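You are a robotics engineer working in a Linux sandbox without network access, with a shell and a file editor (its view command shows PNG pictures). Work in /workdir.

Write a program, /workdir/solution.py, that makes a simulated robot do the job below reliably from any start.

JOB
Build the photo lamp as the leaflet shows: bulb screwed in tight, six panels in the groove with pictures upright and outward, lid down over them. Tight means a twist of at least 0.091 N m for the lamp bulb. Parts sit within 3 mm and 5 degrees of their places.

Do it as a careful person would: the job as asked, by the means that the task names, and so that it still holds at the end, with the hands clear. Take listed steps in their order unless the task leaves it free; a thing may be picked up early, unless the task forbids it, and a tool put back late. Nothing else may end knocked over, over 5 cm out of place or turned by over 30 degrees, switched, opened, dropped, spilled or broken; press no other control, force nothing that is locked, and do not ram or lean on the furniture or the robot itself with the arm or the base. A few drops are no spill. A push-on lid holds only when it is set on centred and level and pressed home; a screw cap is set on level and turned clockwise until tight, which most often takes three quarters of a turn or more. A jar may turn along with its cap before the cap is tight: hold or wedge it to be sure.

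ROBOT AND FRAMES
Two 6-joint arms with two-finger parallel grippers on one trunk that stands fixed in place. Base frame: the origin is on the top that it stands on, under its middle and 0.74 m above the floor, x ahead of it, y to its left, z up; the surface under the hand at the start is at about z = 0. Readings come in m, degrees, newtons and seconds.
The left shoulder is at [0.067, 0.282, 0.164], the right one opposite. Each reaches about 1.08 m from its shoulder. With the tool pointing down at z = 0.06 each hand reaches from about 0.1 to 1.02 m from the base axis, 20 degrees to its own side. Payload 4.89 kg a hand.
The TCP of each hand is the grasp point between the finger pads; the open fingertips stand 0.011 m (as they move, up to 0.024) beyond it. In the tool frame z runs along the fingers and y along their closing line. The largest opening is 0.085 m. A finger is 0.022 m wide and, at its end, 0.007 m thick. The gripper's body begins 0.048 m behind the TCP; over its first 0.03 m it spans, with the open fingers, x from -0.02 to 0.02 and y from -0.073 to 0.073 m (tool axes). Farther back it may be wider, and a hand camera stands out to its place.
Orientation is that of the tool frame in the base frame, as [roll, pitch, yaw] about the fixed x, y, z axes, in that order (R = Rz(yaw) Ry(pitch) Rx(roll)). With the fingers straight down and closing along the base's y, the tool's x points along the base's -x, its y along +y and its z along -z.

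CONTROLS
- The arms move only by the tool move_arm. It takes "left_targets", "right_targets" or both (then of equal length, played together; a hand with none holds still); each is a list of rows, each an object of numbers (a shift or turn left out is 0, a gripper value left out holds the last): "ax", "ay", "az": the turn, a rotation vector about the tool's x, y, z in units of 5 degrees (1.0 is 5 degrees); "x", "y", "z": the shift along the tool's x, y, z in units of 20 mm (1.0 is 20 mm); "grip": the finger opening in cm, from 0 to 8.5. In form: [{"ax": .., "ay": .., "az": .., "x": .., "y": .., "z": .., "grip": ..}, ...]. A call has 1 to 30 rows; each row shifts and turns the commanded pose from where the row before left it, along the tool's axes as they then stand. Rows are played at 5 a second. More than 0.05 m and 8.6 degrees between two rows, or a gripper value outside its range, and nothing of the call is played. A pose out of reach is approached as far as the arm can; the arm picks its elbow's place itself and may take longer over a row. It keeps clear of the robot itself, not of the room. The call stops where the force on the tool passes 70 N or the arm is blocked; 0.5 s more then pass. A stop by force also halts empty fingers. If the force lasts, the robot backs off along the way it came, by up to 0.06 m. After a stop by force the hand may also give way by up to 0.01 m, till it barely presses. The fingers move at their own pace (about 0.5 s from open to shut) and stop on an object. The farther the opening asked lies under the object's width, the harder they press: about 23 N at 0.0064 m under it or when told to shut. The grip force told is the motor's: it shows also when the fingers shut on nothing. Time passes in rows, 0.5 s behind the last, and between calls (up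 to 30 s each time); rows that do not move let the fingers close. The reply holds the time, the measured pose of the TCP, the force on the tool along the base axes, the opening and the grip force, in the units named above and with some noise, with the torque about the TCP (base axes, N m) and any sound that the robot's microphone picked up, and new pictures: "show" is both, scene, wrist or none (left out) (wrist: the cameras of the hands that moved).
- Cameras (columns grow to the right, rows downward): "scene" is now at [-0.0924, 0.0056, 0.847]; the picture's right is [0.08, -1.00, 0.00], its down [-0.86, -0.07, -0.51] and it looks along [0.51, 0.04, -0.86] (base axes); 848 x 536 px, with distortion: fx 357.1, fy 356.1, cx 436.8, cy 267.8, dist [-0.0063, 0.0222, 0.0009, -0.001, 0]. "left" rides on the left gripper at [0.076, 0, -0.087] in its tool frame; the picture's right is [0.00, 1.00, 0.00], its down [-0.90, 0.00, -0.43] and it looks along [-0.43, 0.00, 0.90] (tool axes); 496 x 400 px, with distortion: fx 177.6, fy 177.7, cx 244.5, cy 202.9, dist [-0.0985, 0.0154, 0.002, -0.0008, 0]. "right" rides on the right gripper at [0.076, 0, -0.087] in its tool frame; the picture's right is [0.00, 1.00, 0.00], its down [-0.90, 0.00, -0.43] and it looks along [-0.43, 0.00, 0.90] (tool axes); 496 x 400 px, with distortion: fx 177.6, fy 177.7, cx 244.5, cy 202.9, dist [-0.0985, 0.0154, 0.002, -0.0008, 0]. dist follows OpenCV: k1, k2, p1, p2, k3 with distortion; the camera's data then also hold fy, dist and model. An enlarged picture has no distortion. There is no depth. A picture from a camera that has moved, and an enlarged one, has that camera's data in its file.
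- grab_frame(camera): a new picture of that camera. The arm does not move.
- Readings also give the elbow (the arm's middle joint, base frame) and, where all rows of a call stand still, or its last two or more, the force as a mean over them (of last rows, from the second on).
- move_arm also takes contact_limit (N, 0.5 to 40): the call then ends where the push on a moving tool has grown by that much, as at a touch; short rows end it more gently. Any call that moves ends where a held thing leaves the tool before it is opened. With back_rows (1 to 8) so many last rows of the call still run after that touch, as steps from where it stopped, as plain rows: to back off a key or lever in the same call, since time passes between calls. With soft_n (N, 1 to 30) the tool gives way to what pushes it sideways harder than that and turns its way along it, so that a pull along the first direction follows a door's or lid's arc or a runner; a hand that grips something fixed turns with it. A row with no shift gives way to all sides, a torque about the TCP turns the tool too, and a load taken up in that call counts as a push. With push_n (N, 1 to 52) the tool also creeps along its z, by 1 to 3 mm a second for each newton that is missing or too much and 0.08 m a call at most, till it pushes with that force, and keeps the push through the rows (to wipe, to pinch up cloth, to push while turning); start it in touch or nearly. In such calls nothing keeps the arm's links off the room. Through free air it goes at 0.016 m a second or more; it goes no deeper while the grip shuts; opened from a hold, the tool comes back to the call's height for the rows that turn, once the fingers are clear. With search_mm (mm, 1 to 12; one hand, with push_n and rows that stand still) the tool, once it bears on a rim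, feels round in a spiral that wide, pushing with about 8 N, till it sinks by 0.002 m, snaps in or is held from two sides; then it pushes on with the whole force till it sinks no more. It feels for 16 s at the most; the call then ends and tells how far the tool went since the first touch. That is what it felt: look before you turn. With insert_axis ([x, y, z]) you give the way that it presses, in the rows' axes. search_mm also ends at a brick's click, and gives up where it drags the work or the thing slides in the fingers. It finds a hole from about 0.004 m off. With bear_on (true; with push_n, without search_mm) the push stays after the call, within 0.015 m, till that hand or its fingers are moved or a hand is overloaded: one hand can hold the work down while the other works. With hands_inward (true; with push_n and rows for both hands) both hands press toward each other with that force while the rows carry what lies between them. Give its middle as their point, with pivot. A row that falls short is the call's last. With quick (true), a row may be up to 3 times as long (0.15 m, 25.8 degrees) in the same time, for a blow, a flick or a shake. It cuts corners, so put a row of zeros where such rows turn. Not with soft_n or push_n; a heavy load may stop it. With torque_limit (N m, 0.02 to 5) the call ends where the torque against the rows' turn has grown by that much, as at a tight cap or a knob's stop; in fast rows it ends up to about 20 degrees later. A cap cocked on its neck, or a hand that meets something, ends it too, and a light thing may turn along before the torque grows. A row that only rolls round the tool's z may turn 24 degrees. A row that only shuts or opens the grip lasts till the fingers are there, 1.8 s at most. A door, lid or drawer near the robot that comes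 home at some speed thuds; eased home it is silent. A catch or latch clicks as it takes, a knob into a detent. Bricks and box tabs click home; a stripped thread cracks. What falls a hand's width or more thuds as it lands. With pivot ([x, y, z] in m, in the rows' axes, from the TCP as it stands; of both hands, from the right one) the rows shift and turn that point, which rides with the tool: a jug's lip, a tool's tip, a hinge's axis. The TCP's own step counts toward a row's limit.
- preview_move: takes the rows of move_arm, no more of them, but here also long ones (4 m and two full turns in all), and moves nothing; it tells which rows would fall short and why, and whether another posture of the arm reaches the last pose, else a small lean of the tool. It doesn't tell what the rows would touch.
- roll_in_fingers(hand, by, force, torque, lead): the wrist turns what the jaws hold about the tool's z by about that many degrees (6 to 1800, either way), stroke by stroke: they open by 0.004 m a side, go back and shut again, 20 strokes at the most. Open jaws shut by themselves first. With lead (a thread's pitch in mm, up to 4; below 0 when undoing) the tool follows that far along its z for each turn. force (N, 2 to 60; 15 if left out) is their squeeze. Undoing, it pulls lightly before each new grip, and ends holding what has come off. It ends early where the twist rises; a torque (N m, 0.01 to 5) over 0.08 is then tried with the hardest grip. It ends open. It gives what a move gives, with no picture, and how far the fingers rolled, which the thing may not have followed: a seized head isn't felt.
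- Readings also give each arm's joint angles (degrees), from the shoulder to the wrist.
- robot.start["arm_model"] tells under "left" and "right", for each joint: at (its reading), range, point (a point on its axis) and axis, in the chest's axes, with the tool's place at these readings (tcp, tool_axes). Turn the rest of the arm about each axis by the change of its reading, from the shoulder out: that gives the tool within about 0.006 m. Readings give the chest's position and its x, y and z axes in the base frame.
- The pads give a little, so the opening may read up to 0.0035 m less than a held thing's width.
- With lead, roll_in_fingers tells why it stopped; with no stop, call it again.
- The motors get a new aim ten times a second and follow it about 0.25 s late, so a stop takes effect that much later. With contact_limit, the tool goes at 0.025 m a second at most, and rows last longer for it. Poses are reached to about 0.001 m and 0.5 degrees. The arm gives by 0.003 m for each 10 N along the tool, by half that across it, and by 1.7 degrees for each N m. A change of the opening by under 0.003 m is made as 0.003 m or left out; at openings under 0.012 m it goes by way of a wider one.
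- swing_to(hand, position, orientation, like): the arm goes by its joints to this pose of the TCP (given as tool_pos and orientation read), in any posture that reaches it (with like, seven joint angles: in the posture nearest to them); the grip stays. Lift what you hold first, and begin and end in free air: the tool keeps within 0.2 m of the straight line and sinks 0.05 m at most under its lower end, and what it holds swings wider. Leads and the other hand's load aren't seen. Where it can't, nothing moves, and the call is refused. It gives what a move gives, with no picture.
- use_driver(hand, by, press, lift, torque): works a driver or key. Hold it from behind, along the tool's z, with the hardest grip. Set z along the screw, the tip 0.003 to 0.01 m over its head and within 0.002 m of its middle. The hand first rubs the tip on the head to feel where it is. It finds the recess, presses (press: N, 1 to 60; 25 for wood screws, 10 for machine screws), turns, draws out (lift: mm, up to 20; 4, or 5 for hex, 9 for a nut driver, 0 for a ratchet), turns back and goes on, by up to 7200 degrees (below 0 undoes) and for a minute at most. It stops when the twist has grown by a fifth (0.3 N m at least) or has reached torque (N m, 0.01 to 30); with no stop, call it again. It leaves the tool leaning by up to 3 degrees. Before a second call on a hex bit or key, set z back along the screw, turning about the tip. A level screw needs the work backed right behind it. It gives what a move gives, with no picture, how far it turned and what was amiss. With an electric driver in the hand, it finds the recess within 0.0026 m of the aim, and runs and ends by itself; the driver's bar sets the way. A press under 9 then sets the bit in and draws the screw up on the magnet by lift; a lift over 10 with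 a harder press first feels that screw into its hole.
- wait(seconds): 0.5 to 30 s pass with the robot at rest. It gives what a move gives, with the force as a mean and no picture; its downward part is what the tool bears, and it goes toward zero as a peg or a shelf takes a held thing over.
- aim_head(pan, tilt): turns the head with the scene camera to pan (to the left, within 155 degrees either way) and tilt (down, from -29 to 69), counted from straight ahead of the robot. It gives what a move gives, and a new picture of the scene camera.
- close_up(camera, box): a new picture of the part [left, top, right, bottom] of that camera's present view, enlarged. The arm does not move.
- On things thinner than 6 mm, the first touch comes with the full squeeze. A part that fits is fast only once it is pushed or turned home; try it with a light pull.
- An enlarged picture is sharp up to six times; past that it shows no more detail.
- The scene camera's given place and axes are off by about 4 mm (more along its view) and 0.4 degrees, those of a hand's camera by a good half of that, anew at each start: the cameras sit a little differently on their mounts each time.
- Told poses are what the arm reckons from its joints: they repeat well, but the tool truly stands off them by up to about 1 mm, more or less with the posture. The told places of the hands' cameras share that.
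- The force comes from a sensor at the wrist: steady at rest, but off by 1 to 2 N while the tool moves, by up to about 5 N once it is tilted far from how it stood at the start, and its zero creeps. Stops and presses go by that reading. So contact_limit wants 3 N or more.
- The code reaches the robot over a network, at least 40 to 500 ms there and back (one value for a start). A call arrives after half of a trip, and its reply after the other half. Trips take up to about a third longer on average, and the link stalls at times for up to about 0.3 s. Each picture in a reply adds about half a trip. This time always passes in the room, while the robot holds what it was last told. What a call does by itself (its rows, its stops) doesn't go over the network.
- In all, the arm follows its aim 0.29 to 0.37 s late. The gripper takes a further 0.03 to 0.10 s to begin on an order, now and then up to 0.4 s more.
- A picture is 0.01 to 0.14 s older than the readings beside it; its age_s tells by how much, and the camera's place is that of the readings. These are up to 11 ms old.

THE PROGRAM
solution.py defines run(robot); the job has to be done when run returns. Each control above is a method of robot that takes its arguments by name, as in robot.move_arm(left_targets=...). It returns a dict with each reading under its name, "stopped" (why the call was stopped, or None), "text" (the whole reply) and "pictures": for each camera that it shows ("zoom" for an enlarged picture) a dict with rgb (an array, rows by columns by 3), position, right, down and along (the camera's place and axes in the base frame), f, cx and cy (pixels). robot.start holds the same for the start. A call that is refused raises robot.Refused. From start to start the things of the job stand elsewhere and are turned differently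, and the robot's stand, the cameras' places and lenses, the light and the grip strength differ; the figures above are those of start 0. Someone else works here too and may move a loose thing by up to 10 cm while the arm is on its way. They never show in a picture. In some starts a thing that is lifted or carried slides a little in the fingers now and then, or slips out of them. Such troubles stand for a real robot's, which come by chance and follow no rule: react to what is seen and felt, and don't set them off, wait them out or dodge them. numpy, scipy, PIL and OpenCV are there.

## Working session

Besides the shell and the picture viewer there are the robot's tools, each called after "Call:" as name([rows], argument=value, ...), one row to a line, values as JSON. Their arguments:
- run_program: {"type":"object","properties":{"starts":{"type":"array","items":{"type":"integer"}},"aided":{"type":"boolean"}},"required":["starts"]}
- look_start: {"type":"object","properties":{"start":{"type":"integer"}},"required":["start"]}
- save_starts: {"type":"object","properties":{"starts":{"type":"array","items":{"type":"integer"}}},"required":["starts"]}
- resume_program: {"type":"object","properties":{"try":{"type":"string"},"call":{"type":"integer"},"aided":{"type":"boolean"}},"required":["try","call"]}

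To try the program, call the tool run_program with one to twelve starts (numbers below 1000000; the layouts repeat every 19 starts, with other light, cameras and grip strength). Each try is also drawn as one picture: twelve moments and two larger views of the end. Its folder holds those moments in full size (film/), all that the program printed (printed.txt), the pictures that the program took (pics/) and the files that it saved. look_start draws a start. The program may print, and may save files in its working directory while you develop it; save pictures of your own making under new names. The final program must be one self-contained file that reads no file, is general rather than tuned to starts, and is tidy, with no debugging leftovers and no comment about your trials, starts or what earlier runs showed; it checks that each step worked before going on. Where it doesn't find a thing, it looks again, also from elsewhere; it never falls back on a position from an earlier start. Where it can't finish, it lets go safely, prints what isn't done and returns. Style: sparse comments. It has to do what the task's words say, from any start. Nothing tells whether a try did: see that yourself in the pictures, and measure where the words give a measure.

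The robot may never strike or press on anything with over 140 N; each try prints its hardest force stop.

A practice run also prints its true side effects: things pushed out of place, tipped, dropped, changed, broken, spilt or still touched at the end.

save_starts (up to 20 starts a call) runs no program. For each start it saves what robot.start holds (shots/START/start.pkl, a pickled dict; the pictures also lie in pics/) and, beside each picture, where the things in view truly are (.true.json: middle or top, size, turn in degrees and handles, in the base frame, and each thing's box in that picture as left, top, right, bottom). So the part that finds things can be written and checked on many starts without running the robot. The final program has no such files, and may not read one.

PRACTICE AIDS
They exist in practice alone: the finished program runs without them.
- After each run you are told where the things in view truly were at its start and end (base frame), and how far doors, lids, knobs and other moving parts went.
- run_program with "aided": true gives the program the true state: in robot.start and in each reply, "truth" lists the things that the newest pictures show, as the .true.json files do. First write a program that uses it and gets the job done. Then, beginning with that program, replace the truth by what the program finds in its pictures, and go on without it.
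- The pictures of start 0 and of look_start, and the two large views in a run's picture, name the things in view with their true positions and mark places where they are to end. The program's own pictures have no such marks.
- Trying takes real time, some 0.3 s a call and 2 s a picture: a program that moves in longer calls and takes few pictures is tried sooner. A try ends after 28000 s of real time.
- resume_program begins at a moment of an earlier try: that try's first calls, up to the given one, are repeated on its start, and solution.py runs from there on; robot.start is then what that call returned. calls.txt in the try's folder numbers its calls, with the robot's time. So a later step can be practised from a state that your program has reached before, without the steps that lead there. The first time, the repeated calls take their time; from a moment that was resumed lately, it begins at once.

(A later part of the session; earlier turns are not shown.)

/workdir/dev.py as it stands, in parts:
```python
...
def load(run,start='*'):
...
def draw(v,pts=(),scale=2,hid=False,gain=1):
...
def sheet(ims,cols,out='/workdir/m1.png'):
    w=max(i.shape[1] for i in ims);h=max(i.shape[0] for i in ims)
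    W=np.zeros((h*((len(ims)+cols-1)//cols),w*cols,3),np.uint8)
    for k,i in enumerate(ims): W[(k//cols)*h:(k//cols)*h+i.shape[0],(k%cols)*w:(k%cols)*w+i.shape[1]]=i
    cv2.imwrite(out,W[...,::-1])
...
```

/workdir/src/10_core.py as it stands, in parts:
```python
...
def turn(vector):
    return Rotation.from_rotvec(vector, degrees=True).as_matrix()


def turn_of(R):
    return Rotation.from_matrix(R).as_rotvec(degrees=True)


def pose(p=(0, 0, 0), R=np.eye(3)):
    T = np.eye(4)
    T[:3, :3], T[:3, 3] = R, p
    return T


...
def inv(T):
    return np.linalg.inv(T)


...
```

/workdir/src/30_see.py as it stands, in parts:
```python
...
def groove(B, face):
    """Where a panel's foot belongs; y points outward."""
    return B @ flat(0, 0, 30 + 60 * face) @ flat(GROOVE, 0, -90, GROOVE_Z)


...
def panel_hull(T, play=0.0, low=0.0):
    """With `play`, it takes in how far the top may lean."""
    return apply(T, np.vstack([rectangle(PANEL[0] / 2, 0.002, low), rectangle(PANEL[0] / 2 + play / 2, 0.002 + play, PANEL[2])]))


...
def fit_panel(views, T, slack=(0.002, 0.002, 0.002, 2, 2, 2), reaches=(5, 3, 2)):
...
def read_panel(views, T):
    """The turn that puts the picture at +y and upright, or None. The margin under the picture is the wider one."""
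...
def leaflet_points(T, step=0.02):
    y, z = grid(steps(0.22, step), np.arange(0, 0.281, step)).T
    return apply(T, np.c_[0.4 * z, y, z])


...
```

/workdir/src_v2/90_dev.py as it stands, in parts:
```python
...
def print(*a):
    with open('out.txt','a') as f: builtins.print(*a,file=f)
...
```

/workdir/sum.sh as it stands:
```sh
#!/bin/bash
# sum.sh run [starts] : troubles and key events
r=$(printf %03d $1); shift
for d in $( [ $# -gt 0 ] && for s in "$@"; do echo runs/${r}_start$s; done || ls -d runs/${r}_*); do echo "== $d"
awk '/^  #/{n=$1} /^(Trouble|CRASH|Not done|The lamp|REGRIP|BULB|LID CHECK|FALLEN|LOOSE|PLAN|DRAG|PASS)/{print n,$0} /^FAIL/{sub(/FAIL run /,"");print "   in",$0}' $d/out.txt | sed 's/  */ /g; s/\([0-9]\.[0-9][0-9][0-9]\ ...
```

```bash
cd /workdir; cat src/60_panels.py src/63_loose.py
```

```text
# ---------------------------------------------------------------- the panels

# Tool poses in a panel's axes, the upright ones first.
PANEL_GRASPS = [downward(0.064 * Z, yaw) @ pose(R=turn(tilt * Y)) for tilt in (0, -12, -22, -30, 12, 22) for yaw in (0, 180)]
PANEL_OPENING = 0.025
DEPTH = PLATE_Z - GROOVE_Z
OVER = 0.12
SLIDE_PER_OFFSET = 4.0


def clears(bench, arm, T, margin):
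    return bench.fits(arm, [shifted(T, z * Z) for z in (0, 0.06, OVER)], margin)


def hindered(bench, k):
    """Whether a loose panel lies where the fingers would go at this holder."""
    return any(finger_room(holder(bench.board, k) @ PANEL_GRASPS[0], skin_of(T), 0.0, PANEL_OPENING) < 0.002 for T, _ in bench.loose)


def plan_panel(bench, face):
    """An arm, a holder and a grasp that suit both the holder and the groove."""
    order = sorted(bench.waiting, key=lambda k: (HOLDERS[k][0], -HOLDERS[k][1]))
    for holders in ([k for k in order if k not in bench.failed and not hindered(bench, k)], order):
        for margin, arm, G in product((0.012, 0.004), (bench.left, bench.right), PANEL_GRASPS):
            if clears(bench, arm, groove(bench.base, face) @ G, margin):
                for k in holders:
                    if clears(bench, arm, holder(bench.board, k) @ G, margin):
                        return arm, k, G
    raise Trouble("no panel can be brought to the groove")


def hover_over_board(bench, arm, place, grip=None):
    """Goes to a pose in the board's axes and measures the board from there."""
    for _ in range(5):
        bench.go(arm, bench.board @ place, grip)
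        if bench.see_board(arm) and gap(arm.aim, bench.board @ place)[0] < 0.005:
            return
    raise Trouble("the panel board does not stay in place")


def pick_panel(bench, arm, k, G):
    """Lifts a panel out of its holder and measures it against the bare board; tells whether it sits as it was gripped."""
    hover_over_board(bench, arm, shifted(holder(np.eye(4), k) @ G, 0.068 * Z), PANEL_OPENING)
    T = holder(bench.board, k)
    arm.settle(shifted(T @ G, 0.06 * Z))
    bench.failed.append(k)
    try:
        if arm.feel(T @ G):
            raise Trouble("something is in the way of the fingers at the panel")
        arm.close_on("panel", T, PANEL[1])
    finally:
        if arm.load or (bench.failed.count(k) > 1 and not hindered(bench, k)):
            bench.waiting.remove(k)
    arm.held = inv(G) @ pose((T @ G - arm.tool)[2, 3] * Z)
    out, up = shifted(arm.aim, 0.02 * Z), shifted(arm.aim, (OVER + 0.003) * Z)
    arm.play(route(arm.aim, out, step=0.005) + route(out, up, step=0.02))
    arm.move(shifted(up, -0.027 * np.sign(HOLDERS[k][0] + 0.001) * bench.board[:3, 0]), step=0.015)
    view = look_at_foot(bench, arm)
    arm.held = inv(arm.tool) @ panel_sideways(view, arm.thing)
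    if centre_foot(arm, view, 0.0012):
        return True
    arm.held = pose(np.clip(SLIDE_PER_OFFSET * panel_foot(view, arm.thing), 0, 0.04) * Z) @ arm.held
    return False


def look_at_foot(bench, arm):
    return bench.look(arm, apply(arm.thing, corners([-0.045, -0.01, 0], [0.045, 0.01, 0.05])), past=("load", "panels"))


def centre_foot(arm, view, limit):
    """Corrects the held panel along its width, if its foot shows within this limit of its place."""
    off = panel_foot(view, arm.thing)
    print("held panel", off * 1000)
    if abs(off) < limit:
        arm.held = arm.held @ pose(np.sign(apply(inv(arm.thing), view.eye)[0]) * off * X)
    return abs(off) < limit


def regrip_panel(bench, arm, face):
    """Stands the panel on the base's rim between loosened fingers, which squares it, and grips it afresh."""
    def depth():
        return (arm.tool[2, 3] - PLATE_Z) - PANEL_GRASPS[0][2, 3]

    rim = groove(bench.base, face) @ pose([0, 0.005, DEPTH])
    arm.move(shifted(arm.aim, 0.02 * Z))
    arm.settle(shifted(rim, (arm.thing - rim)[2, 3] * Z) @ inv(arm.held))
    touched = arm.feel(shifted(rim, 0.006 * Z) @ inv(arm.held), 4.0, 0.003) or arm.feel(shifted(arm.tool, -(depth() + 0.008) * Z), 4.0, 0.002)
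    print("stands", depth() * 1000, (inv(rim) @ arm.thing)[:3, 3] * 1000)
    if not touched or depth() > 0.05:
        raise Trouble("the panel does not find the base's rim")
    T = shifted(arm.thing, (rim - arm.thing)[2, 3] / arm.tool[2, 2] * arm.tool[:3, 2])
    arm.let_go(0.01)
    arm.feel(backed(arm.tool, depth() / arm.tool[2, 2]), 4.0, 0.002)
    arm.close_on("panel", T, PANEL[1])
    arm.move(shifted(arm.aim, 0.008 * Z))
    centre_foot(arm, look_at_foot(bench, arm), 0.008)


def insert_panel(bench, arm, face):
    """Lowers the panel into the groove, feeling round for it if need be; tells whether it reached the floor."""
    def tool_for(height):
        return groove(bench.base, face) @ pose(height * Z) @ inv(arm.held)

    def foot():
        return (inv(groove(bench.base, face)) @ arm.thing)[:3, 3]

    touched = any(arm.feel(tool_for(DEPTH + height), 4.0, step) for height, step in ((0.007, 0.004), (0.004, 0.002), (0.0015, 0.002)))
    print("foot", foot() * 1000)
    if not touched and not arm.feel(shifted(arm.tool, -(foot()[2] + 0.004) * Z), 4.0, 0.001):
        raise Trouble("the groove is not where it was")
    print("foot after", foot() * 1000)
    if 0.008 < foot()[2] < DEPTH + 0.005:
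        arm.search()
        print("foot searched", foot() * 1000)
    return foot()[2] < 0.006


def seat_panel(bench, arm, face, sure):
    """Sets the held panel into the groove; unless its place in the fingers is sure, it is gripped afresh first."""
    def over():
        return groove(bench.base, face) @ pose(OVER * Z) @ inv(arm.held)

    for _ in range(5):
        bench.go(arm, over())
        view = bench.look(arm, np.vstack([base_hull(bench.base), panel_hull(arm.thing)[:4]]))
        if bench.see_base(arm, view) and gap(arm.aim, over())[0] < 0.004:
            break
    arm.settle(shifted(over(), -0.008 * Z))
    if not (sure and panel_foot(view, arm.thing) < 0.0015 and insert_panel(bench, arm, face)):
        print("REGRIP")
        regrip_panel(bench, arm, face)
        arm.settle(shifted(over(), (DEPTH + 0.008 - OVER) * Z))
        if not insert_panel(bench, arm, face):
            raise Trouble("a panel does not enter the groove")
    arm.let_go(0.016)
    bench.filled.append(face)
    arm.move(shifted(arm.aim, 0.07 * Z), step=0.01)


# ---------------------------------------------------------------- panels that have come loose

def side_grasp(face, along, tilt, flip):
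    """Tool pose across a panel's width, coming from one of its faces, with the fingers' deepest part at `along`."""
    R = np.c_[-flip * face * Z, flip * X, -face * Y]
    return pinch(along * Z + 0.008 * np.sign(tilt) * R[:, 0], R, tilt, SIDE_DEPTH, PANEL[0])


SIDE_DEPTH = 0.008
SIDE_GRASPS = [side_grasp(face, along, tilt, flip) for tilt in (0, 15, -15, 30, -30, 45, -45)
               for along in (0.045, 0.032, 0.058, 0.018, 0.072, 0.008, 0.082) for face in (1, -1) for flip in (face, -face)]
CORNER_GRASPS = [shifted(G, [x, 0, z]) for x, z in product((0, 0.02, -0.02, 0.029, -0.029), (0.01, 0.024)) for G in PANEL_GRASPS]
END_FOR_END = pose(PANEL[2] * Z, turn(180 * Y))
FOOT_GRASPS = [END_FOR_END @ G for G in PANEL_GRASPS]


def span(G):
    """How wide a panel is between the fingers of this grasp."""
    return PANEL[np.abs(G[:2, 1]).argmax()]


def look_round(bench, place, offset, spread):
    """Pictures of a place on the bench from up to three sides."""
    arms = (bench.left, bench.right)
    arm = next((arm for arm in arms if bench.fits(arm, [downward(place + 0.3 * Z, 0)])), arms[int(place[1] < 0)])
    views = []
    for swing in (0, 120, 120):
        with suppress(Blocked):
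            bench.go(arm, bench.stand(arm, place, offset, swing), 0.085)
            views.append(bench.look(arm, place + corners([-spread, -spread, 0], [spread, spread, 0.07])))
            views[-1].hidden.append(leaflet_points(bench.leaflet))
    return views


def spot_panel(bench, views, place):
    """Finds a loose panel in these pictures and measures it from nearby; tells whether there was one."""
    cover, T = search_panel(views, place, 0.17)
    print("search", place, len(views), cover, middle_of(T))
    if cover < 0.08:
        return False
    for view in views:
        view.hidden.append(panel_hull(T, 0.004))
    place = middle_of(T) * [1, 1, 0]
    views = look_round(bench, place, [0.04, 0, -0.19], 0.064)
    if len(views) > 1:
        cover, T = search_panel(views, place, 0.024)
        T, fit = fit_panel(views, T)
        print("LOOSE", cover, middle_of(T), T[:3, 1], T[:3, 2], fit.share, fit.count)
        if cover > 0.1 and fit.share > 0.55 and fit.count > 35:
            T = shifted(T, -min(skin_of(T)[:, 2].min(), 0) * Z)
            righting = read_panel(views, T)
            bench.loose.append((T, False) if righting is None else (T @ righting, True))
    return True


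def locate_loose(bench):
    """Looks for the panels that are in no holder and no groove, first where things went wrong."""
    places = [middle_of(T) for T, _ in bench.loose] + [bench.mishap, bench.board[:3, 3], bench.base[:3, 3], *LOOKOUTS]
    bench.loose = []
    for place in (np.array([x, y, 0.0]) for x, y, *_ in places):
        views = look_round(bench, place, [0, 0, -0.3], 0.2)
        for _ in range(3):
            if len(views) < 2 or not spot_panel(bench, views, place):
                break
            if len(bench.panels()) == 6:
                return


def surroundings(bench, panel):
    """Points on the tops of the things that the fingers may meet beside this panel."""
    board = [grid(steps(0.075, 0.003), steps(0.098, 0.003), [BOARD_Z])]
    board += [grid(steps(0.009, 0.003), steps(0.036, 0.003), [HOLDER_Z]) + h for h in HOLDERS]
    base = [outline(hexagon(r, PLATE_Z), 30)[:, :3] for r in np.arange(RIM, 0.01, -0.003)]
    base += [circle(BULB_R, z, 20)[:, :3] for z in np.arange(PLATE_Z, BULB_HOME + BULB_LENGTH, 0.004)]
    parts = [apply(bench.board, np.vstack(board)), apply(bench.base, np.vstack(base)), leaflet_points(bench.leaflet, 0.008),
             grid(steps(0.12, 0.004), steps(0.12, 0.004), [0.0]) + middle_of(panel) * [1, 1, 0]]
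    parts += [skin_of(T) for T in bench.panels() if not np.allclose(T, panel)]
    if bench.lid is not None:
        parts.append(apply(bench.lid, LID_EDGES[:, :3]))
    points = np.vstack(parts)
    return points[np.linalg.norm(points - middle_of(panel), axis=1) < 0.15]


def seating_grasps(bench, arm, face):
    return [G for G in PANEL_GRASPS if clears(bench, arm, groove(bench.base, face) @ G, 0.006)]


def loose_grasps(T):
    """Tool poses with their spans. Side grasps also come as for the panel rolled level about its lower long edge."""
    grasps = [(T @ G, span(G)) for G in PANEL_GRASPS + SIDE_GRASPS + FOOT_GRASPS]
    grasps += [(end @ G, PANEL[1]) for G in CORNER_GRASPS for end in (T, T @ END_FOR_END)]
    roll, edge = wrap(heading(T[2, 1::-1] * [1, -1]), 180), pose(-np.sign(T[2, 0]) * PANEL[0] / 2 * X)
    if 3 < abs(roll) < 30:
        grasps += [(T @ edge @ flat(0, 0, roll) @ inv(edge) @ G, PANEL[0]) for G in SIDE_GRASPS]
    return [(grasp, width) for grasp, width in grasps if grasp[2, 2] < -0.7]


def plan_loose(bench, T, points, seaters):
    """An arm, a grasp and its span, or None. A hand that takes the panel by its sides passes it to one of the seaters."""
    for (margin, short), (grasp, width) in product(((0.0015, 0), (0.0015, SIDE_DEPTH), (-0.001, SIDE_DEPTH)), loose_grasps(T)):
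        by_sides = width == PANEL[0]
        if finger_room(backed(grasp, short * by_sides), points, width, width + SPARE) > margin:
            for arm in map(bench.other, seaters) if by_sides else seaters:
                if bench.fits(arm, [grasp, backed(grasp, 0.06), shifted(grasp, 0.06 * Z), shifted(grasp, 0.135 * Z)]):
                    return arm, grasp, width
    return None


def pick_loose(bench, T, arm, grasp, width):
    """The fingers go down till they touch what the panel lies on. They lengthen as they shut, so they narrow above it."""
    bench.go(arm, shifted(backed(grasp, 0.06), 0.03 * Z), width + SPARE)
    arm.settle(backed(grasp, 0.06))
    arm.refused.append(grasp)
    if arm.feel(backed(grasp, 0.015), 4.0):
        raise Trouble("something is in the way of the fingers at the panel")
    if arm.feel(backed(grasp, -0.002), 4.0, 0.0015) and width == PANEL[0]:
        arm.move(backed(arm.aim, 0.003))
        arm.grip(width + 0.004)
        arm.feel(backed(arm.aim, -0.003), 4.0, 0.001)
    print("loose grasp", (inv(grasp) @ arm.tool)[:3, 3] * 1000, arm.read("wrist_force"))
    arm.close_on("panel", T, width)
    arm.refused.pop()
    centre_in_fingers(arm)
    bench.loose = [item for item in bench.loose if item[0] is not T]
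    bench.waiting = [k for k in bench.waiting if not np.allclose(holder(bench.board, k), T)]
    out = shifted(arm.aim, 0.025 * Z)
    arm.play(route(arm.aim, out, step=0.004) + route(out, shifted(out, 0.11 * Z), step=0.015))


def drag_loose(bench, T, seaters):
    """Sets the shut fingers on a panel that can't be gripped and draws it towards open space; tells whether it could."""
    points, skin = surroundings(bench, T), skin_of(T)
    tops = points[points[:, 2] > 0.003]

    def openness(way):
        return sum(np.minimum(cdist(skin[::7, :2] + share * way[:2], tops[:, :2]).min(1, initial=1), 0.02).mean() for share in (0.3, 1))

    ways = sorted((0.045 * turn(yaw * Z) @ X for yaw in range(0, 360, 20)), key=openness, reverse=True)[:8]
    ways.sort(key=lambda way: (sum(np.linalg.norm(middle_of(T) + way - aim) < 0.02 for aim in bench.drags),
                               plan_loose(bench, shifted(T, way), points, seaters) is None))
    spot = middle_of(T) + PANEL[1] / 2 * Z if abs(T[2, 1]) > 0.75 else skin[skin[:, 2] > skin[:, 2].max() - 0.004].mean(0)
    for way, tilt, arm, yaw in product(ways, (0, 15, -15, 30, -30), (bench.left, bench.right), range(0, 360, 30)):
        first = pinch(spot, downward(spot, yaw)[:3, :3], tilt, 0.0, 0.0)
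        path = [shifted(first, share * way + height * Z) for share, height in ((0, 0.08), (0, 0), (0.5, 0), (1, 0), (1, 0.08))]
        if all(finger_room(P, points, 0.0, 0.0) > 0.002 for P in path) and bench.fits(arm, path):
            print("DRAG", arm.name, way, tilt, yaw)
            bench.drags.append(middle_of(T) + way)
            bench.go(arm, path[0], 0.0)
            if arm.feel(shifted(first, 0.008 * Z), 4.0) or not arm.feel(shifted(first, -0.006 * Z), 4.0, 0.0015):
                raise Trouble("the loose panel is not where it was")
            arm.wipe(way)
            show(arm, "wiped")
            arm.move(shifted(arm.aim, 0.08 * Z))
            return True
    return False


def fetch_loose(bench, face):
    """Picks up a loose panel, or one that it leans on. One that is hemmed in waits its turn, unless it is on the base."""
    seaters = [arm for arm in (bench.left, bench.right) if seating_grasps(bench, arm, face)]
    for _ in range(4):
        locate_loose(bench)
        last = all(hindered(bench, k) for k in bench.waiting)
        for T, known in bench.loose + [(holder(bench.board, k), True) for k in bench.waiting if last]:
            plan = plan_loose(bench, T, surroundings(bench, T), seaters)
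            if plan:
                print("PLAN", plan[0].name, plan[2], (inv(T) @ plan[1])[:3, 3], plan[1][:3, 2], known)
                bench.picture_known = known
                return pick_loose(bench, T, *plan)
        urgent = [T for T, _ in bench.loose
                  if last or cdist(skin_of(T), [bench.base[:3, 3] + (PLATE_Z + 0.01) * Z]).min() < RIM]
        if not any(drag_loose(bench, T, seaters) for T in urgent):
            return


def centre_in_fingers(arm):
    """Closing fingers centre a panel, and turn it flat if they close on its faces."""
    if arm.thickness == PANEL[1]:
        arm.held = pose(R=align(arm.held[:3, 1], np.sign(arm.held[1, 1]) * Y)) @ arm.held
    arm.held = shifted(arm.held, -middle_of(arm.held)[1] * Y)


def see_held_panel(bench, arm):
    """Measures the panel in the ways that the fingers leave it free; gives the pictures if it showed clearly."""
    by_faces = arm.thickness == PANEL[1]
    shifts = grid(steps(0.006, 0.003), [0.0], np.arange(-0.009, 0.031 if by_faces else 0.01, 0.003))
    guesses = [arm.tool @ shifted(arm.held, shift) for shift in shifts]
    slack = (0.003, 0.0001, 0.003, 0.2, 4, 0.2) if by_faces else (0.0002, 0.003, 0.003, 4, 0.5, 3)
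    views = [bench.look(watcher, np.vstack([panel_hull(T, 0.004) for T in guesses]), past=("load", "panels", "bulb"))
             for watcher in (arm, bench.other(arm))]
    views[1].hidden = views[0].own if by_faces else []
    return views if arm.accept(fit_panel(views, T, slack, (12, 6, 3, 2)) for T in guesses) else []


def show_held_panel(bench, arm):
    """Shows the faces to the other hand's camera till it is clear how the panel is held, and where the picture's top is."""
    shows = [backed(side_grasp(face, 0.045, tilt, flip), 0.03) for tilt in (40, 15) for flip in (1, -1) for face in (1, -1)]
    for G in sorted(shows, key=lambda G: (arm.held @ G)[2, 2] > 0.1):
        with suppress(Blocked):
            bench.meet(arm, [G])
            views = see_held_panel(bench, arm)
            righting = read_panel(views, arm.thing)
            if righting is not None:
                arm.held, bench.picture_known = arm.held @ righting, True
            if views and bench.picture_known:
                return


def pass_panel(bench, giver, face):
    """From its sides the other hand takes the panel by the top, or else by the foot; from an end by the sides."""
    taker = bench.other(giver)
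    grasps = seating_grasps(bench, taker, face) + FOOT_GRASPS[:2] if giver.thickness == PANEL[0] else SIDE_GRASPS[:4]
    G = bench.meet(giver, grasps)
    print("PASS", taker.name, G[:3, 3], G[:3, 2])
    see_held_panel(bench, giver)
    taker.take_from(giver, G, span(G))
    centre_in_fingers(taker)
    return taker


def fit_a_panel(bench):
    """The three sides opposite the switch come first."""
    face = next(face for face in (bench.switch + np.array([3, 2, 4, 1, 5, 0])) % 6 if face not in bench.filled)
    if bench.carrier() is None and len(bench.filled) + len(bench.waiting) < 6:
        fetch_loose(bench, face)
    arm = bench.carrier()
    if arm is None:
        arm, k, G = plan_panel(bench, face)
        print("PANEL", face, arm.name, k, turn_of(G[:3, :3]))
        bench.picture_known = True
        return seat_panel(bench, arm, face, pick_panel(bench, arm, k, G))
    for passes in range(6):
        if not (passes and bench.picture_known):
            show_held_panel(bench, arm)
        by_top = bench.picture_known and arm.thickness == PANEL[1] and arm.held[2, 2] < 0 and abs(inv(arm.held)[0, 3]) < 0.008
        if by_top and clears(bench, arm, groove(bench.base, face) @ inv(arm.held), 0.002):
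            return seat_panel(bench, arm, face, False)
        arm = pass_panel(bench, arm, face)
    raise Trouble("can't get hold of the panel by its top")
```

```bash
cd /workdir; cat src/66_leans.py src/70_lid.py src/80_run.py src/90_dev.py full.py drop.py dev.py
```

```text
# ---------------------------------------------------------------- panels that lean

def see_leans(bench, arm, swing=0):
    """Looks down into the lamp: how far the top of each panel lies outward of its place."""
    for _ in range(3):
        bench.go(arm, bench.stand(arm, bench.base[:3, 3], [-0.072, 0, -0.16], swing), PANEL_OPENING)
        view = bench.look(arm, base_hull(bench.base, 0.11))
        before = bench.base
        if bench.see_base(arm, view) and gap(before, bench.base)[0] < 0.006:
            view.hidden = []
            leans, clearness = np.array([panel_lean(view, groove(bench.base, face)) for face in range(6)]).T
            print("LEANS", arm.name, leans * 1000, clearness.round(1), bench.base[:2, 3])
            return leans
    raise Trouble("can't see into the lamp")


def right_panel(bench, arm, face, lean, past):
    """A panel tips over till a wall of the groove holds it. Tipped fully one way, its foot lies at the other wall;
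    nudged from there just past upright, it rests on that wall."""
    def tool_for(y, z=0.041):
        return groove(bench.base, face) @ pose([0, y, z]) @ G

    G = next((G for G in PANEL_GRASPS if bench.fits(arm, [groove(bench.base, face) @ pose(z * Z) @ G for z in (0.041, 0.071)], 0.008)), None)
    if G is None:
        return
    bench.go(arm, tool_for(0, 0.071), PANEL_OPENING)
    arm.settle(tool_for(0, 0.055))
    side, play = np.sign(lean), (arm.width - PANEL[1]) / 2
    if not arm.feel(tool_for(0)):
        if abs(lean) < 0.004:
            arm.settle(tool_for(side * play))
            arm.settle(tool_for(side * (play + 0.0043)), 0.001)
        arm.settle(tool_for(-side * (play - 0.002)), 0.002)
        arm.settle(tool_for(-side * (play + past)), 0.0007)
        print("nudged", face, lean * 1000, ((inv(groove(bench.base, face)) @ arm.tool)[1, 3] + side * play) * 1000)
        arm.move(shifted(arm.aim, side * 0.003 * groove(bench.base, face)[:3, 1]), step=0.0003)
    arm.play(route(arm.aim, tool_for(0)) + route(tool_for(0), tool_for(0, 0.071)))


def right_the_panels(bench, arm):
    """Gives the leans that are left. A last look from the opposite side evens out the camera's errors."""
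    leans = see_leans(bench, arm)
    for past, allowed in ((0.0008, 0.0016), (0.0012, 0.0018), (0.0016, 0.002), (0.001, 0.0022), (0.0018, 0.0024)):
        if np.abs(leans).max() < allowed:
            break
        for face in np.argsort(leans):
            if abs(leans[face]) >= allowed:
                right_panel(bench, arm, face, leans[face], past)
        leans = see_leans(bench, arm)
    first = bench.base
    leans = (leans + see_leans(bench, arm, 180)) / 2
    bench.base = shifted(bench.base, (first - bench.base)[:3, 3] / 2)
    return leans


# ---------------------------------------------------------------- the lid

# Tool poses in the lid's axes, the upright ones first.
LID_GRASPS = [downward(0.0215 * Z, yaw) @ pose(R=turn(tilt * Y)) @ pose(-(0.016 + 0.0001 * abs(tilt)) * Z)
              for tilt in (0, 10, -10, 18, -18, 26, -26, 34, -34) for yaw in range(0, 360, 30)]
LID_OPENING = 0.05
PANEL_TOP, LID_DEPTH = GROOVE_Z + PANEL[2], 0.008


def lid_seats(bench, arm, G):
    """The lid's places on top of the panels that the arm reaches with this grasp."""
    seats = [bench.base @ flat(0, 0, yaw, PANEL_TOP) for yaw in range(0, 360, 60)]
    return [T for T in seats if bench.fits(arm, [shifted(T @ G, z * Z) for z in (-0.01, 0.04)], 0.008)]


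def locate_lid(bench):
    """Looks on the bench, then on top of the lamp."""
    for view in bench.overviews(bench.right):
        on_lamp = find_lid(view, (bench.base[:3, 3], 0.07), PANEL_TOP, 0.38)
        on_bench = find_lid(bench.mask(view, "lid"))
        bench.lid = on_lamp if on_bench is None else on_bench
        if bench.lid is not None:
            return
    raise Trouble("can't find the lid")


def plan_lid(bench):
    for arm in (bench.right, bench.left):
        for G in LID_GRASPS:
            if bench.fits(arm, [shifted(bench.lid @ G, z * Z) for z in (0, 0.06, 0.12)]) and lid_seats(bench, arm, G):
                return arm, G
    raise Trouble("the lid is out of reach")


def pick_lid(bench):
    arm, G = plan_lid(bench)
    views = []
    for height in (0.12, 0.06):
        bench.go(arm, shifted(bench.lid @ G, height * Z), LID_OPENING)
        views.append(bench.look(arm, lid_hull(bench.lid)))
        guesses = [shifted(bench.lid, shift) for shift in grid(steps(0.008, 0.008), steps(0.008, 0.008), [0.0])]
        T, fit = max((fit_lid(views, T, reaches=(20, 10, 4, 2)) for T in guesses), key=lambda result: result[1].share)
        print("lid", fit.x, fit.share, T[:3, 3], T[:3, 2])
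        if fit_lid(views[-1:], T, (0.001, 0.001, 0.001, 1, 1, 1), (4, 2))[1].share < 0.55:
            bench.lid = None
            raise Trouble("the lid has moved")
        bench.lid = T
    grasp = bench.lid @ G
    arm.move(backed(grasp, 0.03))
    if arm.feel(grasp) and gap(arm.tool, grasp)[0] > 0.004:
        raise Trouble("something is in the way of the fingers at the lid")
    arm.close_on("lid", bench.lid, 2 * KNOB_R)
    bench.lid = None
    arm.play(route(arm.aim, shifted(arm.aim, 0.03 * Z), step=0.01) + route(shifted(arm.aim, 0.03 * Z), shifted(arm.aim, 0.13 * Z), step=0.02))
    see_held_lid(bench, arm)
    return arm


def see_held_lid(bench, arm):
    view = bench.look(arm, lid_hull(arm.thing), past=("load", "panels", "bulb"))
    arm.accept(fit_lid([view], T, (0.002, 0.002, 0.002, 2, 2, 2), (20, 10, 4, 2)) for T in arm.slides())


def seat_lid(bench, arm, leans):
    """Lowers the lid over the panels; tells whether it went down."""
    normals = np.array([groove(bench.base, face)[:3, 1] for face in range(6)])
    shifts = grid(steps(0.002, 0.0002), steps(0.002, 0.0002), [0.0])
    shift = shifts[((shifts @ normals.T - leans) ** 4).sum(1).argmin()]
    seat = min(lid_seats(bench, arm, inv(arm.held)), key=lambda T: gap(T, arm.aim @ arm.held)[1])

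    def tool_for(height, offset=np.zeros(3)):
        return shifted(seat, offset + height * Z) @ inv(arm.held)

    def depth():
        return PANEL_TOP - arm.thing[2, 3]

    bench.go(arm, tool_for(0.035))
    for offset in [shift, *(shift + 0.0015 * normals[[0, 2, 4]])]:
        see_held_lid(bench, arm)
        if not any(arm.feel(tool_for(height, offset), 5.0, step) for height, step in ((0.008, 0.003), (0.003, 0.002), (-0.013, 0.001))):
            break
        print("lid depth", depth() * 1000, (inv(seat) @ arm.thing)[:2, 3] * 1000)
        if depth() > LID_DEPTH - 0.0025:
            arm.settle(tool_for(0.002 - LID_DEPTH), 0.001)
            arm.feel(shifted(arm.tool, -0.008 * Z), 12.0, 0.001)
            print("pressed", depth() * 1000, (inv(seat) @ arm.thing)[:2, 3] * 1000)
            return True
        arm.move(tool_for(0.02), step=0.005)
    arm.move(tool_for(0.04), step=0.005)
    return False


def check_lid(bench, arm):
    """Measures the lid against the base in the same pictures: it has to lie level and fully down. Gives its offset."""
    seat, views = same_way(bench.base @ pose((PANEL_TOP - LID_DEPTH) * Z), bench.lid, 60), []
    for swing in (0, 120, 120):
        with suppress(Blocked):
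            bench.go(arm, bench.stand(arm, bench.base[:3, 3], [0.055, 0, -0.19], swing), 0.085)
            view = bench.look(arm, base_hull(bench.base, 0.13))
            view.hidden.append(lid_hull(bench.lid))
            B, fit = fit_base(view, bench.base, bench.filled)
            print("under lid", (B - bench.base)[:2, 3] * 1000, fit.share, fit.count)
            if fit.share > 0.5:
                view.told = bench.base @ inv(B) @ view.told
                view.remount(arm.mount)
            view.hidden = []
            views.append(view)
    bench.lid, fit = fit_lid(views, bench.lid, reaches=(10, 4, 2))
    off = (bench.lid - seat)[:3, 3]
    print("LID CHECK", off * 1000, turn_of((inv(seat) @ bench.lid)[:3, :3]), fit.share)
    if fit.share < 0.5 or abs(off[2]) > 0.0028 or gap(seat, bench.lid)[1] > 4:
        raise Trouble("the lid does not sit right")
    return off * [1, 1, 0]


def centre_lid(bench, arm):
    """The panels let the lid sway a little, so it is shifted by its knob till it stays over the base."""
    for allowed in (0.0012, 0.0015, 0.002, 0.0025, 0.0028):
        bench.lid, grasp = arm.thing, arm.tool
        arm.let_go(LID_OPENING)
        arm.move(backed(arm.aim, 0.05), step=0.01)
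        off = check_lid(bench, arm)
        if np.linalg.norm(off) < allowed:
            return
        bench.go(arm, backed(grasp, 0.05), LID_OPENING)
        arm.settle(backed(grasp, 0.025))
        if arm.feel(grasp) and gap(arm.tool, grasp)[0] > 0.004:
            raise Trouble("something is in the way of the fingers at the lid")
        arm.close_on("lid", bench.lid, 2 * KNOB_R)
        arm.settle(shifted(grasp, -off), 0.0005)
    raise Trouble("the lid does not stay centred")


def fit_the_lid(bench):
    arm = bench.carrier()
    if arm is None:
        locate_lid(bench)
        if bench.lid[2, 3] > PANEL_TOP / 2:
            arm = pick_lid(bench)
    leans = right_the_panels(bench, bench.other(arm) if arm else plan_lid(bench)[0])
    arm = arm or pick_lid(bench)
    if not seat_lid(bench, arm, leans):
        raise Trouble("the lid does not go down over the panels")
    centre_lid(bench, arm)
    bench.closed = True


# ---------------------------------------------------------------- the job

def get_ready(bench):
    bench.survey()
    for arm in (bench.right, bench.left):
        bench.calibrate(arm)


def next_step(bench):
    """The first step of the leaflet that is still open, and what it is about."""
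    if not bench.left.calibrated:
        return get_ready, "finding the parts"
    if not bench.tight:
        return fit_the_bulb, "the bulb"
    if len(bench.filled) < 6:
        return fit_a_panel, f"panel {len(bench.filled) + 1} of 6"
    return fit_the_lid, "the lid"


def draw_back(bench):
    """Takes low hands up and away from whatever went wrong."""
    for arm in (bench.left, bench.right):
        with suppress(Trouble):
            arm.rebase()
            if arm.load is None and arm.width < 0.035:
                arm.grip(arm.width + 0.013)
            if arm.aim[2, 3] < 0.19:
                arm.move(shifted(arm.aim, 0.06 * Z) if arm.load else backed(arm.aim, 0.06), step=0.012)
            elif arm.load is None and arm.aim[2, 2] > -0.9:
                arm.move(backed(arm.aim, 0.06), step=0.012)


def set_down(bench, arm):
    """Lowers what the hand holds onto a clear part of the bench and lets go."""
    obstacles = bench.obstacles(arm, bench.berth(bench.other(arm)))
    spots = grid(np.arange(0.15, 0.46, 0.03), steps(0.45, 0.03), [0.0], [0.0])
    for spot in spots[np.argsort(-np.minimum(distances(obstacles, spots), 0.15), kind="stable")]:
        T = downward(spot[:3] + 0.16 * Z, heading(-arm.aim[:3, 0]))
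        if bench.fits(arm, [T, shifted(T, -0.12 * Z)]):
            bench.go(arm, T)
            arm.feel(shifted(T, -0.135 * Z), 4.0)
            arm.let_go(min(arm.width + 0.013, 0.085))
            return arm.move(backed(arm.aim, 0.08))


def run(robot):
    bench = Bench(robot)
    setbacks = Counter()
    while not bench.closed:
        step, name = next_step(bench)
        try:
            step(bench)
        except Trouble as trouble:
            print(f"Trouble with {name}: {trouble}")
            bench.mishap = min(bench.left.aim[:3, 3], bench.right.aim[:3, 3], key=lambda place: place[2])
            draw_back(bench)
            setbacks[name] += 1
            if setbacks[name] == 12:
                print(f"Not done: {name}, and all that follows it in the leaflet.")
                break
    for arm in sorted((bench.left, bench.right), key=lambda arm: arm.aim[2, 3]):
        with suppress(Trouble):
            if arm.load:
                set_down(bench, arm)
            bench.park(arm)
    if bench.closed:
        print("The lamp is built.")

import pickle, builtins, os, traceback
LOG=[];CALLS=[0];NOW={}
def print(*a):
    with open('out.txt','a') as f: builtins.print(*a,file=f)
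np.set_printoptions(precision=4,suppress=True,linewidth=200,legacy='1.25')
def show(arm,tag=''):
    L=arm.readings;h=arm.name
    extra=[l[:150] for l in L['text'].split('\n') if l and not l.startswith(('left_','right_','time','chest','head pan','stops so','truth','left joints allow','right joints allow','stopped'))]
    print('  #%d'%CALLS[0],tag,h[0],'t',L['time'],L[h+'_tool_pos'],'err',np.round((arm.tool-arm.aim)[:3,3]*1000,1),np.round(turn_of(arm.tool[:3,:3]@arm.aim[:3,:3].T),1),'F',L[h+'_wrist_force'],'T',L[h+'_ft_torque'][2],'w',L[h+'_grip_width'],L[h+'_gripper_force'],(L['stopped'] or '')[:150],extra or '')
_follow,_look,_grip=Arm.follow,Bench.look,Arm.grip
def follow(self,*a,**k):
    try: return _follow(self,*a,**k)
    finally: show(self,'go')
def grip(self,*a,**k):
    r=_grip(self,*a,**k);show(self,'grip');return r
def look(self,arm,*a,**k):
    v=_look(self,arm,*a,**k)
    d=dict(v.__dict__);d['rgb']=v.rgb.astype(np.uint8);d['hand']=arm.name;d['mount']=arm.mount.copy();d['width']=arm.width;d['held']=arm.held if arm.load else None;d['tool']=arm.tool
    d['state']={k:(list(x) if isinstance(x,list) else x) for k,x in self.__dict__.items() if k not in('left','right')}
    print('  look',len(LOG),arm.name);LOG.append(1)
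    with open('views.pkl','ab') as f: pickle.dump(d,f)
    return v
Arm.follow,Bench.look,Arm.grip=follow,look,grip
class Counted:
    def __init__(s,r): s.r=r;s.start=r.start;s.Refused=r.Refused
    def __getattr__(s,n):
        f=getattr(s.r,n)
        def g(*a,**k):
            CALLS[0]+=1;return f(*a,**k)
        return g
def checkpoint(bench,tag=''):
    d={k:v for k,v in bench.__dict__.items() if k not in('left','right')}
    arms={a.name:{k:v for k,v in a.__dict__.items() if k not in('robot','readings')} for a in (bench.left,bench.right)}
    pickle.dump((d,arms,CALLS[0]),open(f'state{CALLS[0]}.pkl','wb'));print('CHECKPOINT',CALLS[0],tag)
def restore(robot,blob):
    import base64,zlib
    d,arms,n=pickle.loads(zlib.decompress(base64.b64decode(blob)));CALLS[0]=n
    b=Bench.__new__(Bench);b.__dict__.update(d);readings=dict(robot.start)
    for n,x in arms.items():
        a=Arm.__new__(Arm);a.__dict__.update(x);a.robot=robot;a.readings=readings;setattr(b,n,a)
    return b
_run,_next=run,next_step
def next_step(bench):
    NOW['b']=bench;r=_next(bench);checkpoint(bench,r[1]);return r
_back=draw_back
def draw_back(bench):
    print('FAIL',' '.join(l.strip().split(', in ')[-1] for l in traceback.format_exc().split('\n') if ', in ' in l))
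    for a in (bench.left,bench.right):
        with suppress(Trouble): bench.look(a)
    _back(bench)
def run(robot):
    robot=Counted(robot)
    if 'BLOB' in globals():
        b=restore(robot,BLOB);globals()['Bench']=lambda r:b
    try: _run(robot)
    except Exception: print('CRASH',traceback.format_exc()[-1500:])
DROP={'left':None,'done':set()};WHAT={}
def PLAN_DROPS(r): return [{'panel':(int(r.integers(0,3)),int(r.integers(3,6)))},{'bulb':(0,),'panel':(int(r.integers(0,6)),)},{'lid':(0,),'panel':(int(r.integers(0,6)),)}][r.choice([0,2,2])]
_send=Arm.send
def send(self,rows,**o):
    b=NOW.get('b')
    if not WHAT:
        DROP['rng']=r=np.random.default_rng(int(self.robot.start['pictures']['scene']['rgb'].sum())%100000)
        WHAT.update(PLAN_DROPS(r));print('FALLEN plan',WHAT)
    if self.load in WHAT and any(len(r)>1 for r in rows):
        n=len(b.filled) if self.load=='panel' else 0;key=(self.load,n)
        if n in WHAT[self.load] and key not in DROP['done']:
            if DROP['left'] is None:
                DROP['left']=DROP['rng'].integers(7,38)
            if DROP['left']<len(rows):
                i=DROP['left'];DROP['left']=None;DROP['done'].add(key)
                rows=[dict(r) for r in rows[:i+2]]+[{},{},{}];rows[i]['grip']=100*self.width+.8;rows[-1]['grip']=0
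                _send(self,rows);_send(self,[{'grip':0}]);print('FALLEN',key,self.tool[:3,3]);return 'dropped'
            DROP['left']-=len(rows)
    return _send(self,rows,**o)
Arm.send=send
_run,_next=run,next_step
def next_step(bench):
    NOW['b']=bench;r=_next(bench);checkpoint(bench,r[1]);return r
_back=draw_back
def draw_back(bench):
    print('FAIL',' '.join(l.strip().split(', in ')[-1] for l in traceback.format_exc().split('\n') if ', in ' in l))
    for a in (bench.left,bench.right):
        with suppress(Trouble): bench.look(a)
    _back(bench)
def run(robot):
    robot=Counted(robot)
    if 'BLOB' in globals():
        b=restore(robot,BLOB);globals()['Bench']=lambda r:b
    try: _run(robot)
    except Exception: print('CRASH',traceback.format_exc()[-1500:])
import pickle,glob,sys
for f in sorted(glob.glob('/workdir/src/[1-8]*.py')): exec(compile(open(f).read(),f,'exec'))
np.set_printoptions(precision=4,suppress=True,linewidth=200,legacy='1.25')
def load(run,start='*'):
    d=glob.glob(f'/workdir/runs/{int(run):03d}_start{start}')[0]
    out=[]
    with open(d+'/views.pkl','rb') as f:
        while True:
            try: s=pickle.load(f)
            except EOFError: break
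            v=View.__new__(View);v.own=[];v.__dict__.update(s);v.rgb=v.rgb.astype(np.float32);out.append(v)
    return out
def draw(v,pts=(),scale=2,hid=False,gain=1):
    im=cv2.resize(np.clip(v.rgb*gain,0,255).astype(np.uint8),None,fx=scale,fy=scale,interpolation=cv2.INTER_CUBIC)
    if hid:
        m=cv2.resize(v.cover(v.own+v.hidden),None,fx=scale,fy=scale,interpolation=cv2.INTER_NEAREST)>0
        im[m]=im[m]*0.7+np.array([0,0,70])
    for P,col in pts:
        if len(P):
          for u in (v.pixels(np.asarray(P)[:,:3])+.5)*scale-.5: cv2.circle(im,(int(np.clip(u[0],-9e3,9e3)*16),int(np.clip(u[1],-9e3,9e3)*16)),20,col,-1,cv2.LINE_AA,4)
    return im
def fitpts(f,E,i=0):
    return [(E[f.good[i]],(0,255,0)),(E[f.seen[i]&~f.good[i]],(255,0,0))]
def sheet(ims,cols,out='/workdir/m1.png'):
    w=max(i.shape[1] for i in ims);h=max(i.shape[0] for i in ims)
    W=np.zeros((h*((len(ims)+cols-1)//cols),w*cols,3),np.uint8)
    for k,i in enumerate(ims): W[(k//cols)*h:(k//cols)*h+i.shape[0],(k%cols)*w:(k%cols)*w+i.shape[1]]=i
    cv2.imwrite(out,W[...,::-1])
def plot(x,y,marks=(),top=.08,w=1200,h=120):
    im=np.full((h,w,3),255,np.uint8);u=(x-x[0])/(x[-1]-x[0])*(w-1);v=h-1-np.clip(y/top,0,1)*(h-2)
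    cv2.polylines(im,[np.c_[u,v].astype(np.int32)],False,(0,0,0))
    for m in marks: cv2.circle(im,(int(u[m]),int(v[m])),4,(255,0,0),-1)
    return im
```

```bash
cd /workdir; cat ed.py s2.sh lg.sh; ls runs/032_start63 | head -50; grep -n "look\|search\|LOOSE\|Trouble\|FALLEN\|CHECKP" runs/032_start63/out.txt | sed -n 50,110p
```

```text
def sub(p,*pairs):
    s=open(p).read()
    for a,b in pairs:
        assert s.count(a)==1,(p,a,s.count(a))
        s=s.replace(a,b)
    open(p,'w').write(s)
def between(p,a,b,new):
    s=open(p).read();i=s.index(a);j=s.index(b,i) if b else len(s)
    open(p,'w').write(s[:i]+new+s[j:])
#!/bin/bash
r=$1; shift; for s in "$@"; do N=100 ./sum.sh $r $s | grep -v "^in\|LOOSE\|REGRIP\|PASS\|BULB\|FALLEN plan" | sed 's/Trouble with/T/; s/slipped out of the fingers/SLIP/; s/something is in the way of the fingers/INWAY/; s/^\(#[0-9]* PLAN [a-z]* [0-9.]*\).*\] /\1 /; s/^\(#[0-9]* LID CHECK [^]]*\]\).*\] /\1 /' | cut -c1-100; done
#!/bin/bash
# lg.sh run start from to : log between call numbers
awk -v a=$3 -v b=$4 '/^  #/{n=substr($1,2)+0} n>=a&&n<=b' /workdir/runs/$(printf %03d $1)_start$2/out.txt | grep -v "^  look" | sed 's/stopped in row \([0-9]*\) ([a-z]* hand): the force on the tool changed.*/TOUCH\1/; s/stopped in row \([0-9]*\) ([a-z]* hand): /STOP\1 /; s/  */ /g; s/\[ /[/g; s/ \]/]/g; s/, /,/g; s/ t [0-9.]* / /; s/\([0-9]\.[0-9]\{4\}\)[0-9]*/\1/g' | cut -c1-${5:-190}
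calls.txt
film
film.png
out.txt
pics
printed.txt
solution.py
state0.pkl
state1024.pkl
state1187.pkl
state125.pkl
state1333.pkl
state145.pkl
state1493.pkl
state165.pkl
state1660.pkl
state1815.pkl
state196.pkl
state217.pkl
state239.pkl
state261.pkl
state31.pkl
state400.pkl
state556.pkl
state711.pkl
state869.pkl
views.pkl
274:  look 39 left
278:  look 40 left
281:FALLEN ('panel', 5) [ 0.2322 -0.0067  0.1484]
283:Trouble with panel 6 of 6: the panel slipped out of the fingers
285:  look 41 left
286:  look 42 right
289:CHECKPOINT 261 panel 6 of 6
291:  look 43 left
293:  look 44 left
295:  look 45 left
296:search [ 0.2322 -0.0067  0.    ] 3 0.2503392499014712 [ 0.2424 -0.0174  0.0601]
298:  look 46 left
300:  look 47 left
302:  look 48 left
303:LOOSE 0.6231071222058232 [ 0.2727 -0.0073  0.0892] [-0.122  -0.0061 -0.9925] [-0.9913 -0.0487  0.1222] 0.49514563106796117 51
304:search [ 0.2322 -0.0067  0.    ] 3 0.033341952372350665 [ 0.3116 -0.048   0.0482]
306:  look 49 left
308:  look 50 left
310:  look 51 left
311:search [0.2965 0.2007 0.    ] 3 0.03161390848892827 [0.2449 0.0243 0.0858]
313:  look 52 left
315:  look 53 left
317:  look 54 left
318:search [ 0.2882 -0.0029  0.    ] 3 0.49542444672240454 [ 0.2687 -0.0092  0.0908]
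320:  look 55 left
322:  look 56 left
324:  look 57 left
325:LOOSE 0.661289089405527 [ 0.2686 -0.0066  0.0755] [0.2044 0.0782 0.9758] [ 0.977   0.0465 -0.2083] 0.3023255813953488 39
326:search [ 0.2882 -0.0029  0.    ] 3 0.03843661940669064 [ 0.3054 -0.0121  0.0778]
328:  look 58 left
330:  look 59 left
332:  look 60 left
333:search [ 0.33 -0.2   0.  ] 3 0.2999181008258382 [ 0.2756 -0.0165  0.0987]
335:  look 61 left
337:  look 62 left
339:  look 63 left
340:LOOSE 0.7039829901251919 [ 0.2699 -0.0022  0.0842] [0.2149 0.0133 0.9766] [ 0.9754  0.0479 -0.2153] 0.39814814814814814 43
341:search [ 0.33 -0.2   0.  ] 3 0.014902665965530021 [ 0.3063 -0.0151  0.0795]
343:  look 64 left
345:  look 65 left
347:  look 66 left
348:search [0.33 0.1  0.  ] 3 0.30485368676877705 [ 0.257  -0.0157  0.0672]
350:  look 67 left
352:  look 68 left
354:  look 69 left
355:LOOSE 0.6139557754548608 [ 0.2705 -0.0024  0.0804] [0.0933 0.0689 0.9933] [ 0.994   0.0511 -0.0969] 0.2777777777777778 30
356:search [0.33 0.1  0.  ] 3 0.06467438046094019 [ 0.3173 -0.0444  0.0575]
359:  look 70 right
361:  look 71 right
363:  look 72 right
364:search [ 0.3  -0.38  0.  ] 3 0.0009266885996914303 [ 0.4997 -0.2003  0.067 ]
367:  look 73 left
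369:  look 74 left
371:  look 75 left
372:search [ 0.42 -0.05  0.  ] 3 0.35271892782059666 [ 0.2403 -0.0033  0.0638]
374:  look 76 left
376:  look 77 left
378:  look 78 left
379:LOOSE 0.629240287877996 [ 0.2638 -0.0067  0.0848] [ 0.0824 -0.1438  0.9862] [ 0.9947 -0.0488 -0.0902] 0.358695652173913 33
380:search [ 0.42 -0.05  0.  ] 3 0.026931792003859034 [0.3035 0.0457 0.0505]
382:  look 79 left
```

```bash
cd /workdir; cat > t29.py <<'E'
from dev import *
V=load(32,63)
for a in (46,55,61,67,76):
    views=V[a:a+3]; st=views[0].state
    for v in views: v.hidden.append(leaflet_points(st['leaflet']))
    out=[]
    for face in range(6):
        if face in st['filled']: continue
        G=groove(st['base'],face)
        for lean in (-3,0,3):
            T,fit=fit_panel(views,G@pose(R=turn(lean*X)),reaches=(8,4,2))
            D=inv(G)@T
            print(a,face,lean,round(fit.share,2),fit.count,D[:3,3]*1000,turn_of(D[:3,:3]))
    if a==46:
        ims=[draw(v,[(panel_hull(T),(0,255,0))],scale=1,hid=True) for v in views]; sheet(ims,3); print(read_panel(views,T))
E
python t29.py
```

```text
46 3 -3 0.76 92 [-0.1775  0.0775  0.0192] [-1.5911 -0.0141  0.1308]
46 3 0 0.71 85 [-0.322  -0.4428  0.2043] [-1.9063  0.032  -0.1062]
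46 3 3 0.56 50 [-1.0722 -3.7604 -0.2008] [-1.6227 -0.2566 -0.3004]
reading 0.31 2.6 0.34
reading -0.02 2.6 0.02
reading 0.16 4.0 0.46
None
55 3 -3 0.75 81 [-1.3309 -2.7581  0.5014] [-3.3164  0.4114  0.121 ]
55 3 0 0.75 80 [-1.3192 -2.7566  0.5011] [-3.3159  0.3765  0.1097]
55 3 3 0.69 61 [-0.5993  1.6948  7.3926] [5.7102 1.076  0.6796]
61 3 -3 0.78 80 [-1.0774 -2.2355  0.4718] [-2.9763  0.2924  0.2386]
61 3 0 0.61 63 [-1.3938 -2.9462 -3.1737] [-2.8189  0.2068 -0.0084]
61 3 3 0.66 59 [-0.6968 -0.0355 10.4962] [6.3424 0.6137 0.3758]
67 3 -3 0.69 75 [-0.4867 -0.3954  0.8859] [-1.6966  0.1431  0.0372]
67 3 0 0.61 65 [-1.0655 -3.0029  1.06  ] [-3.3645  0.4106  0.2374]
67 3 3 0.77 55 [ 0.0612 -0.1497 10.9293] [5.6838 0.6459 0.3222]
76 3 -3 0.65 87 [-0.7482 -1.9433  0.3928] [-2.924   0.364   0.2623]
76 3 0 0.62 76 [-1.2204 -2.7028 -3.5946] [-2.6466  0.6615  0.4899]
76 3 3 0.6 60 [-1.5891 -1.315   3.7974] [1.7513 0.5189 0.2384]
```

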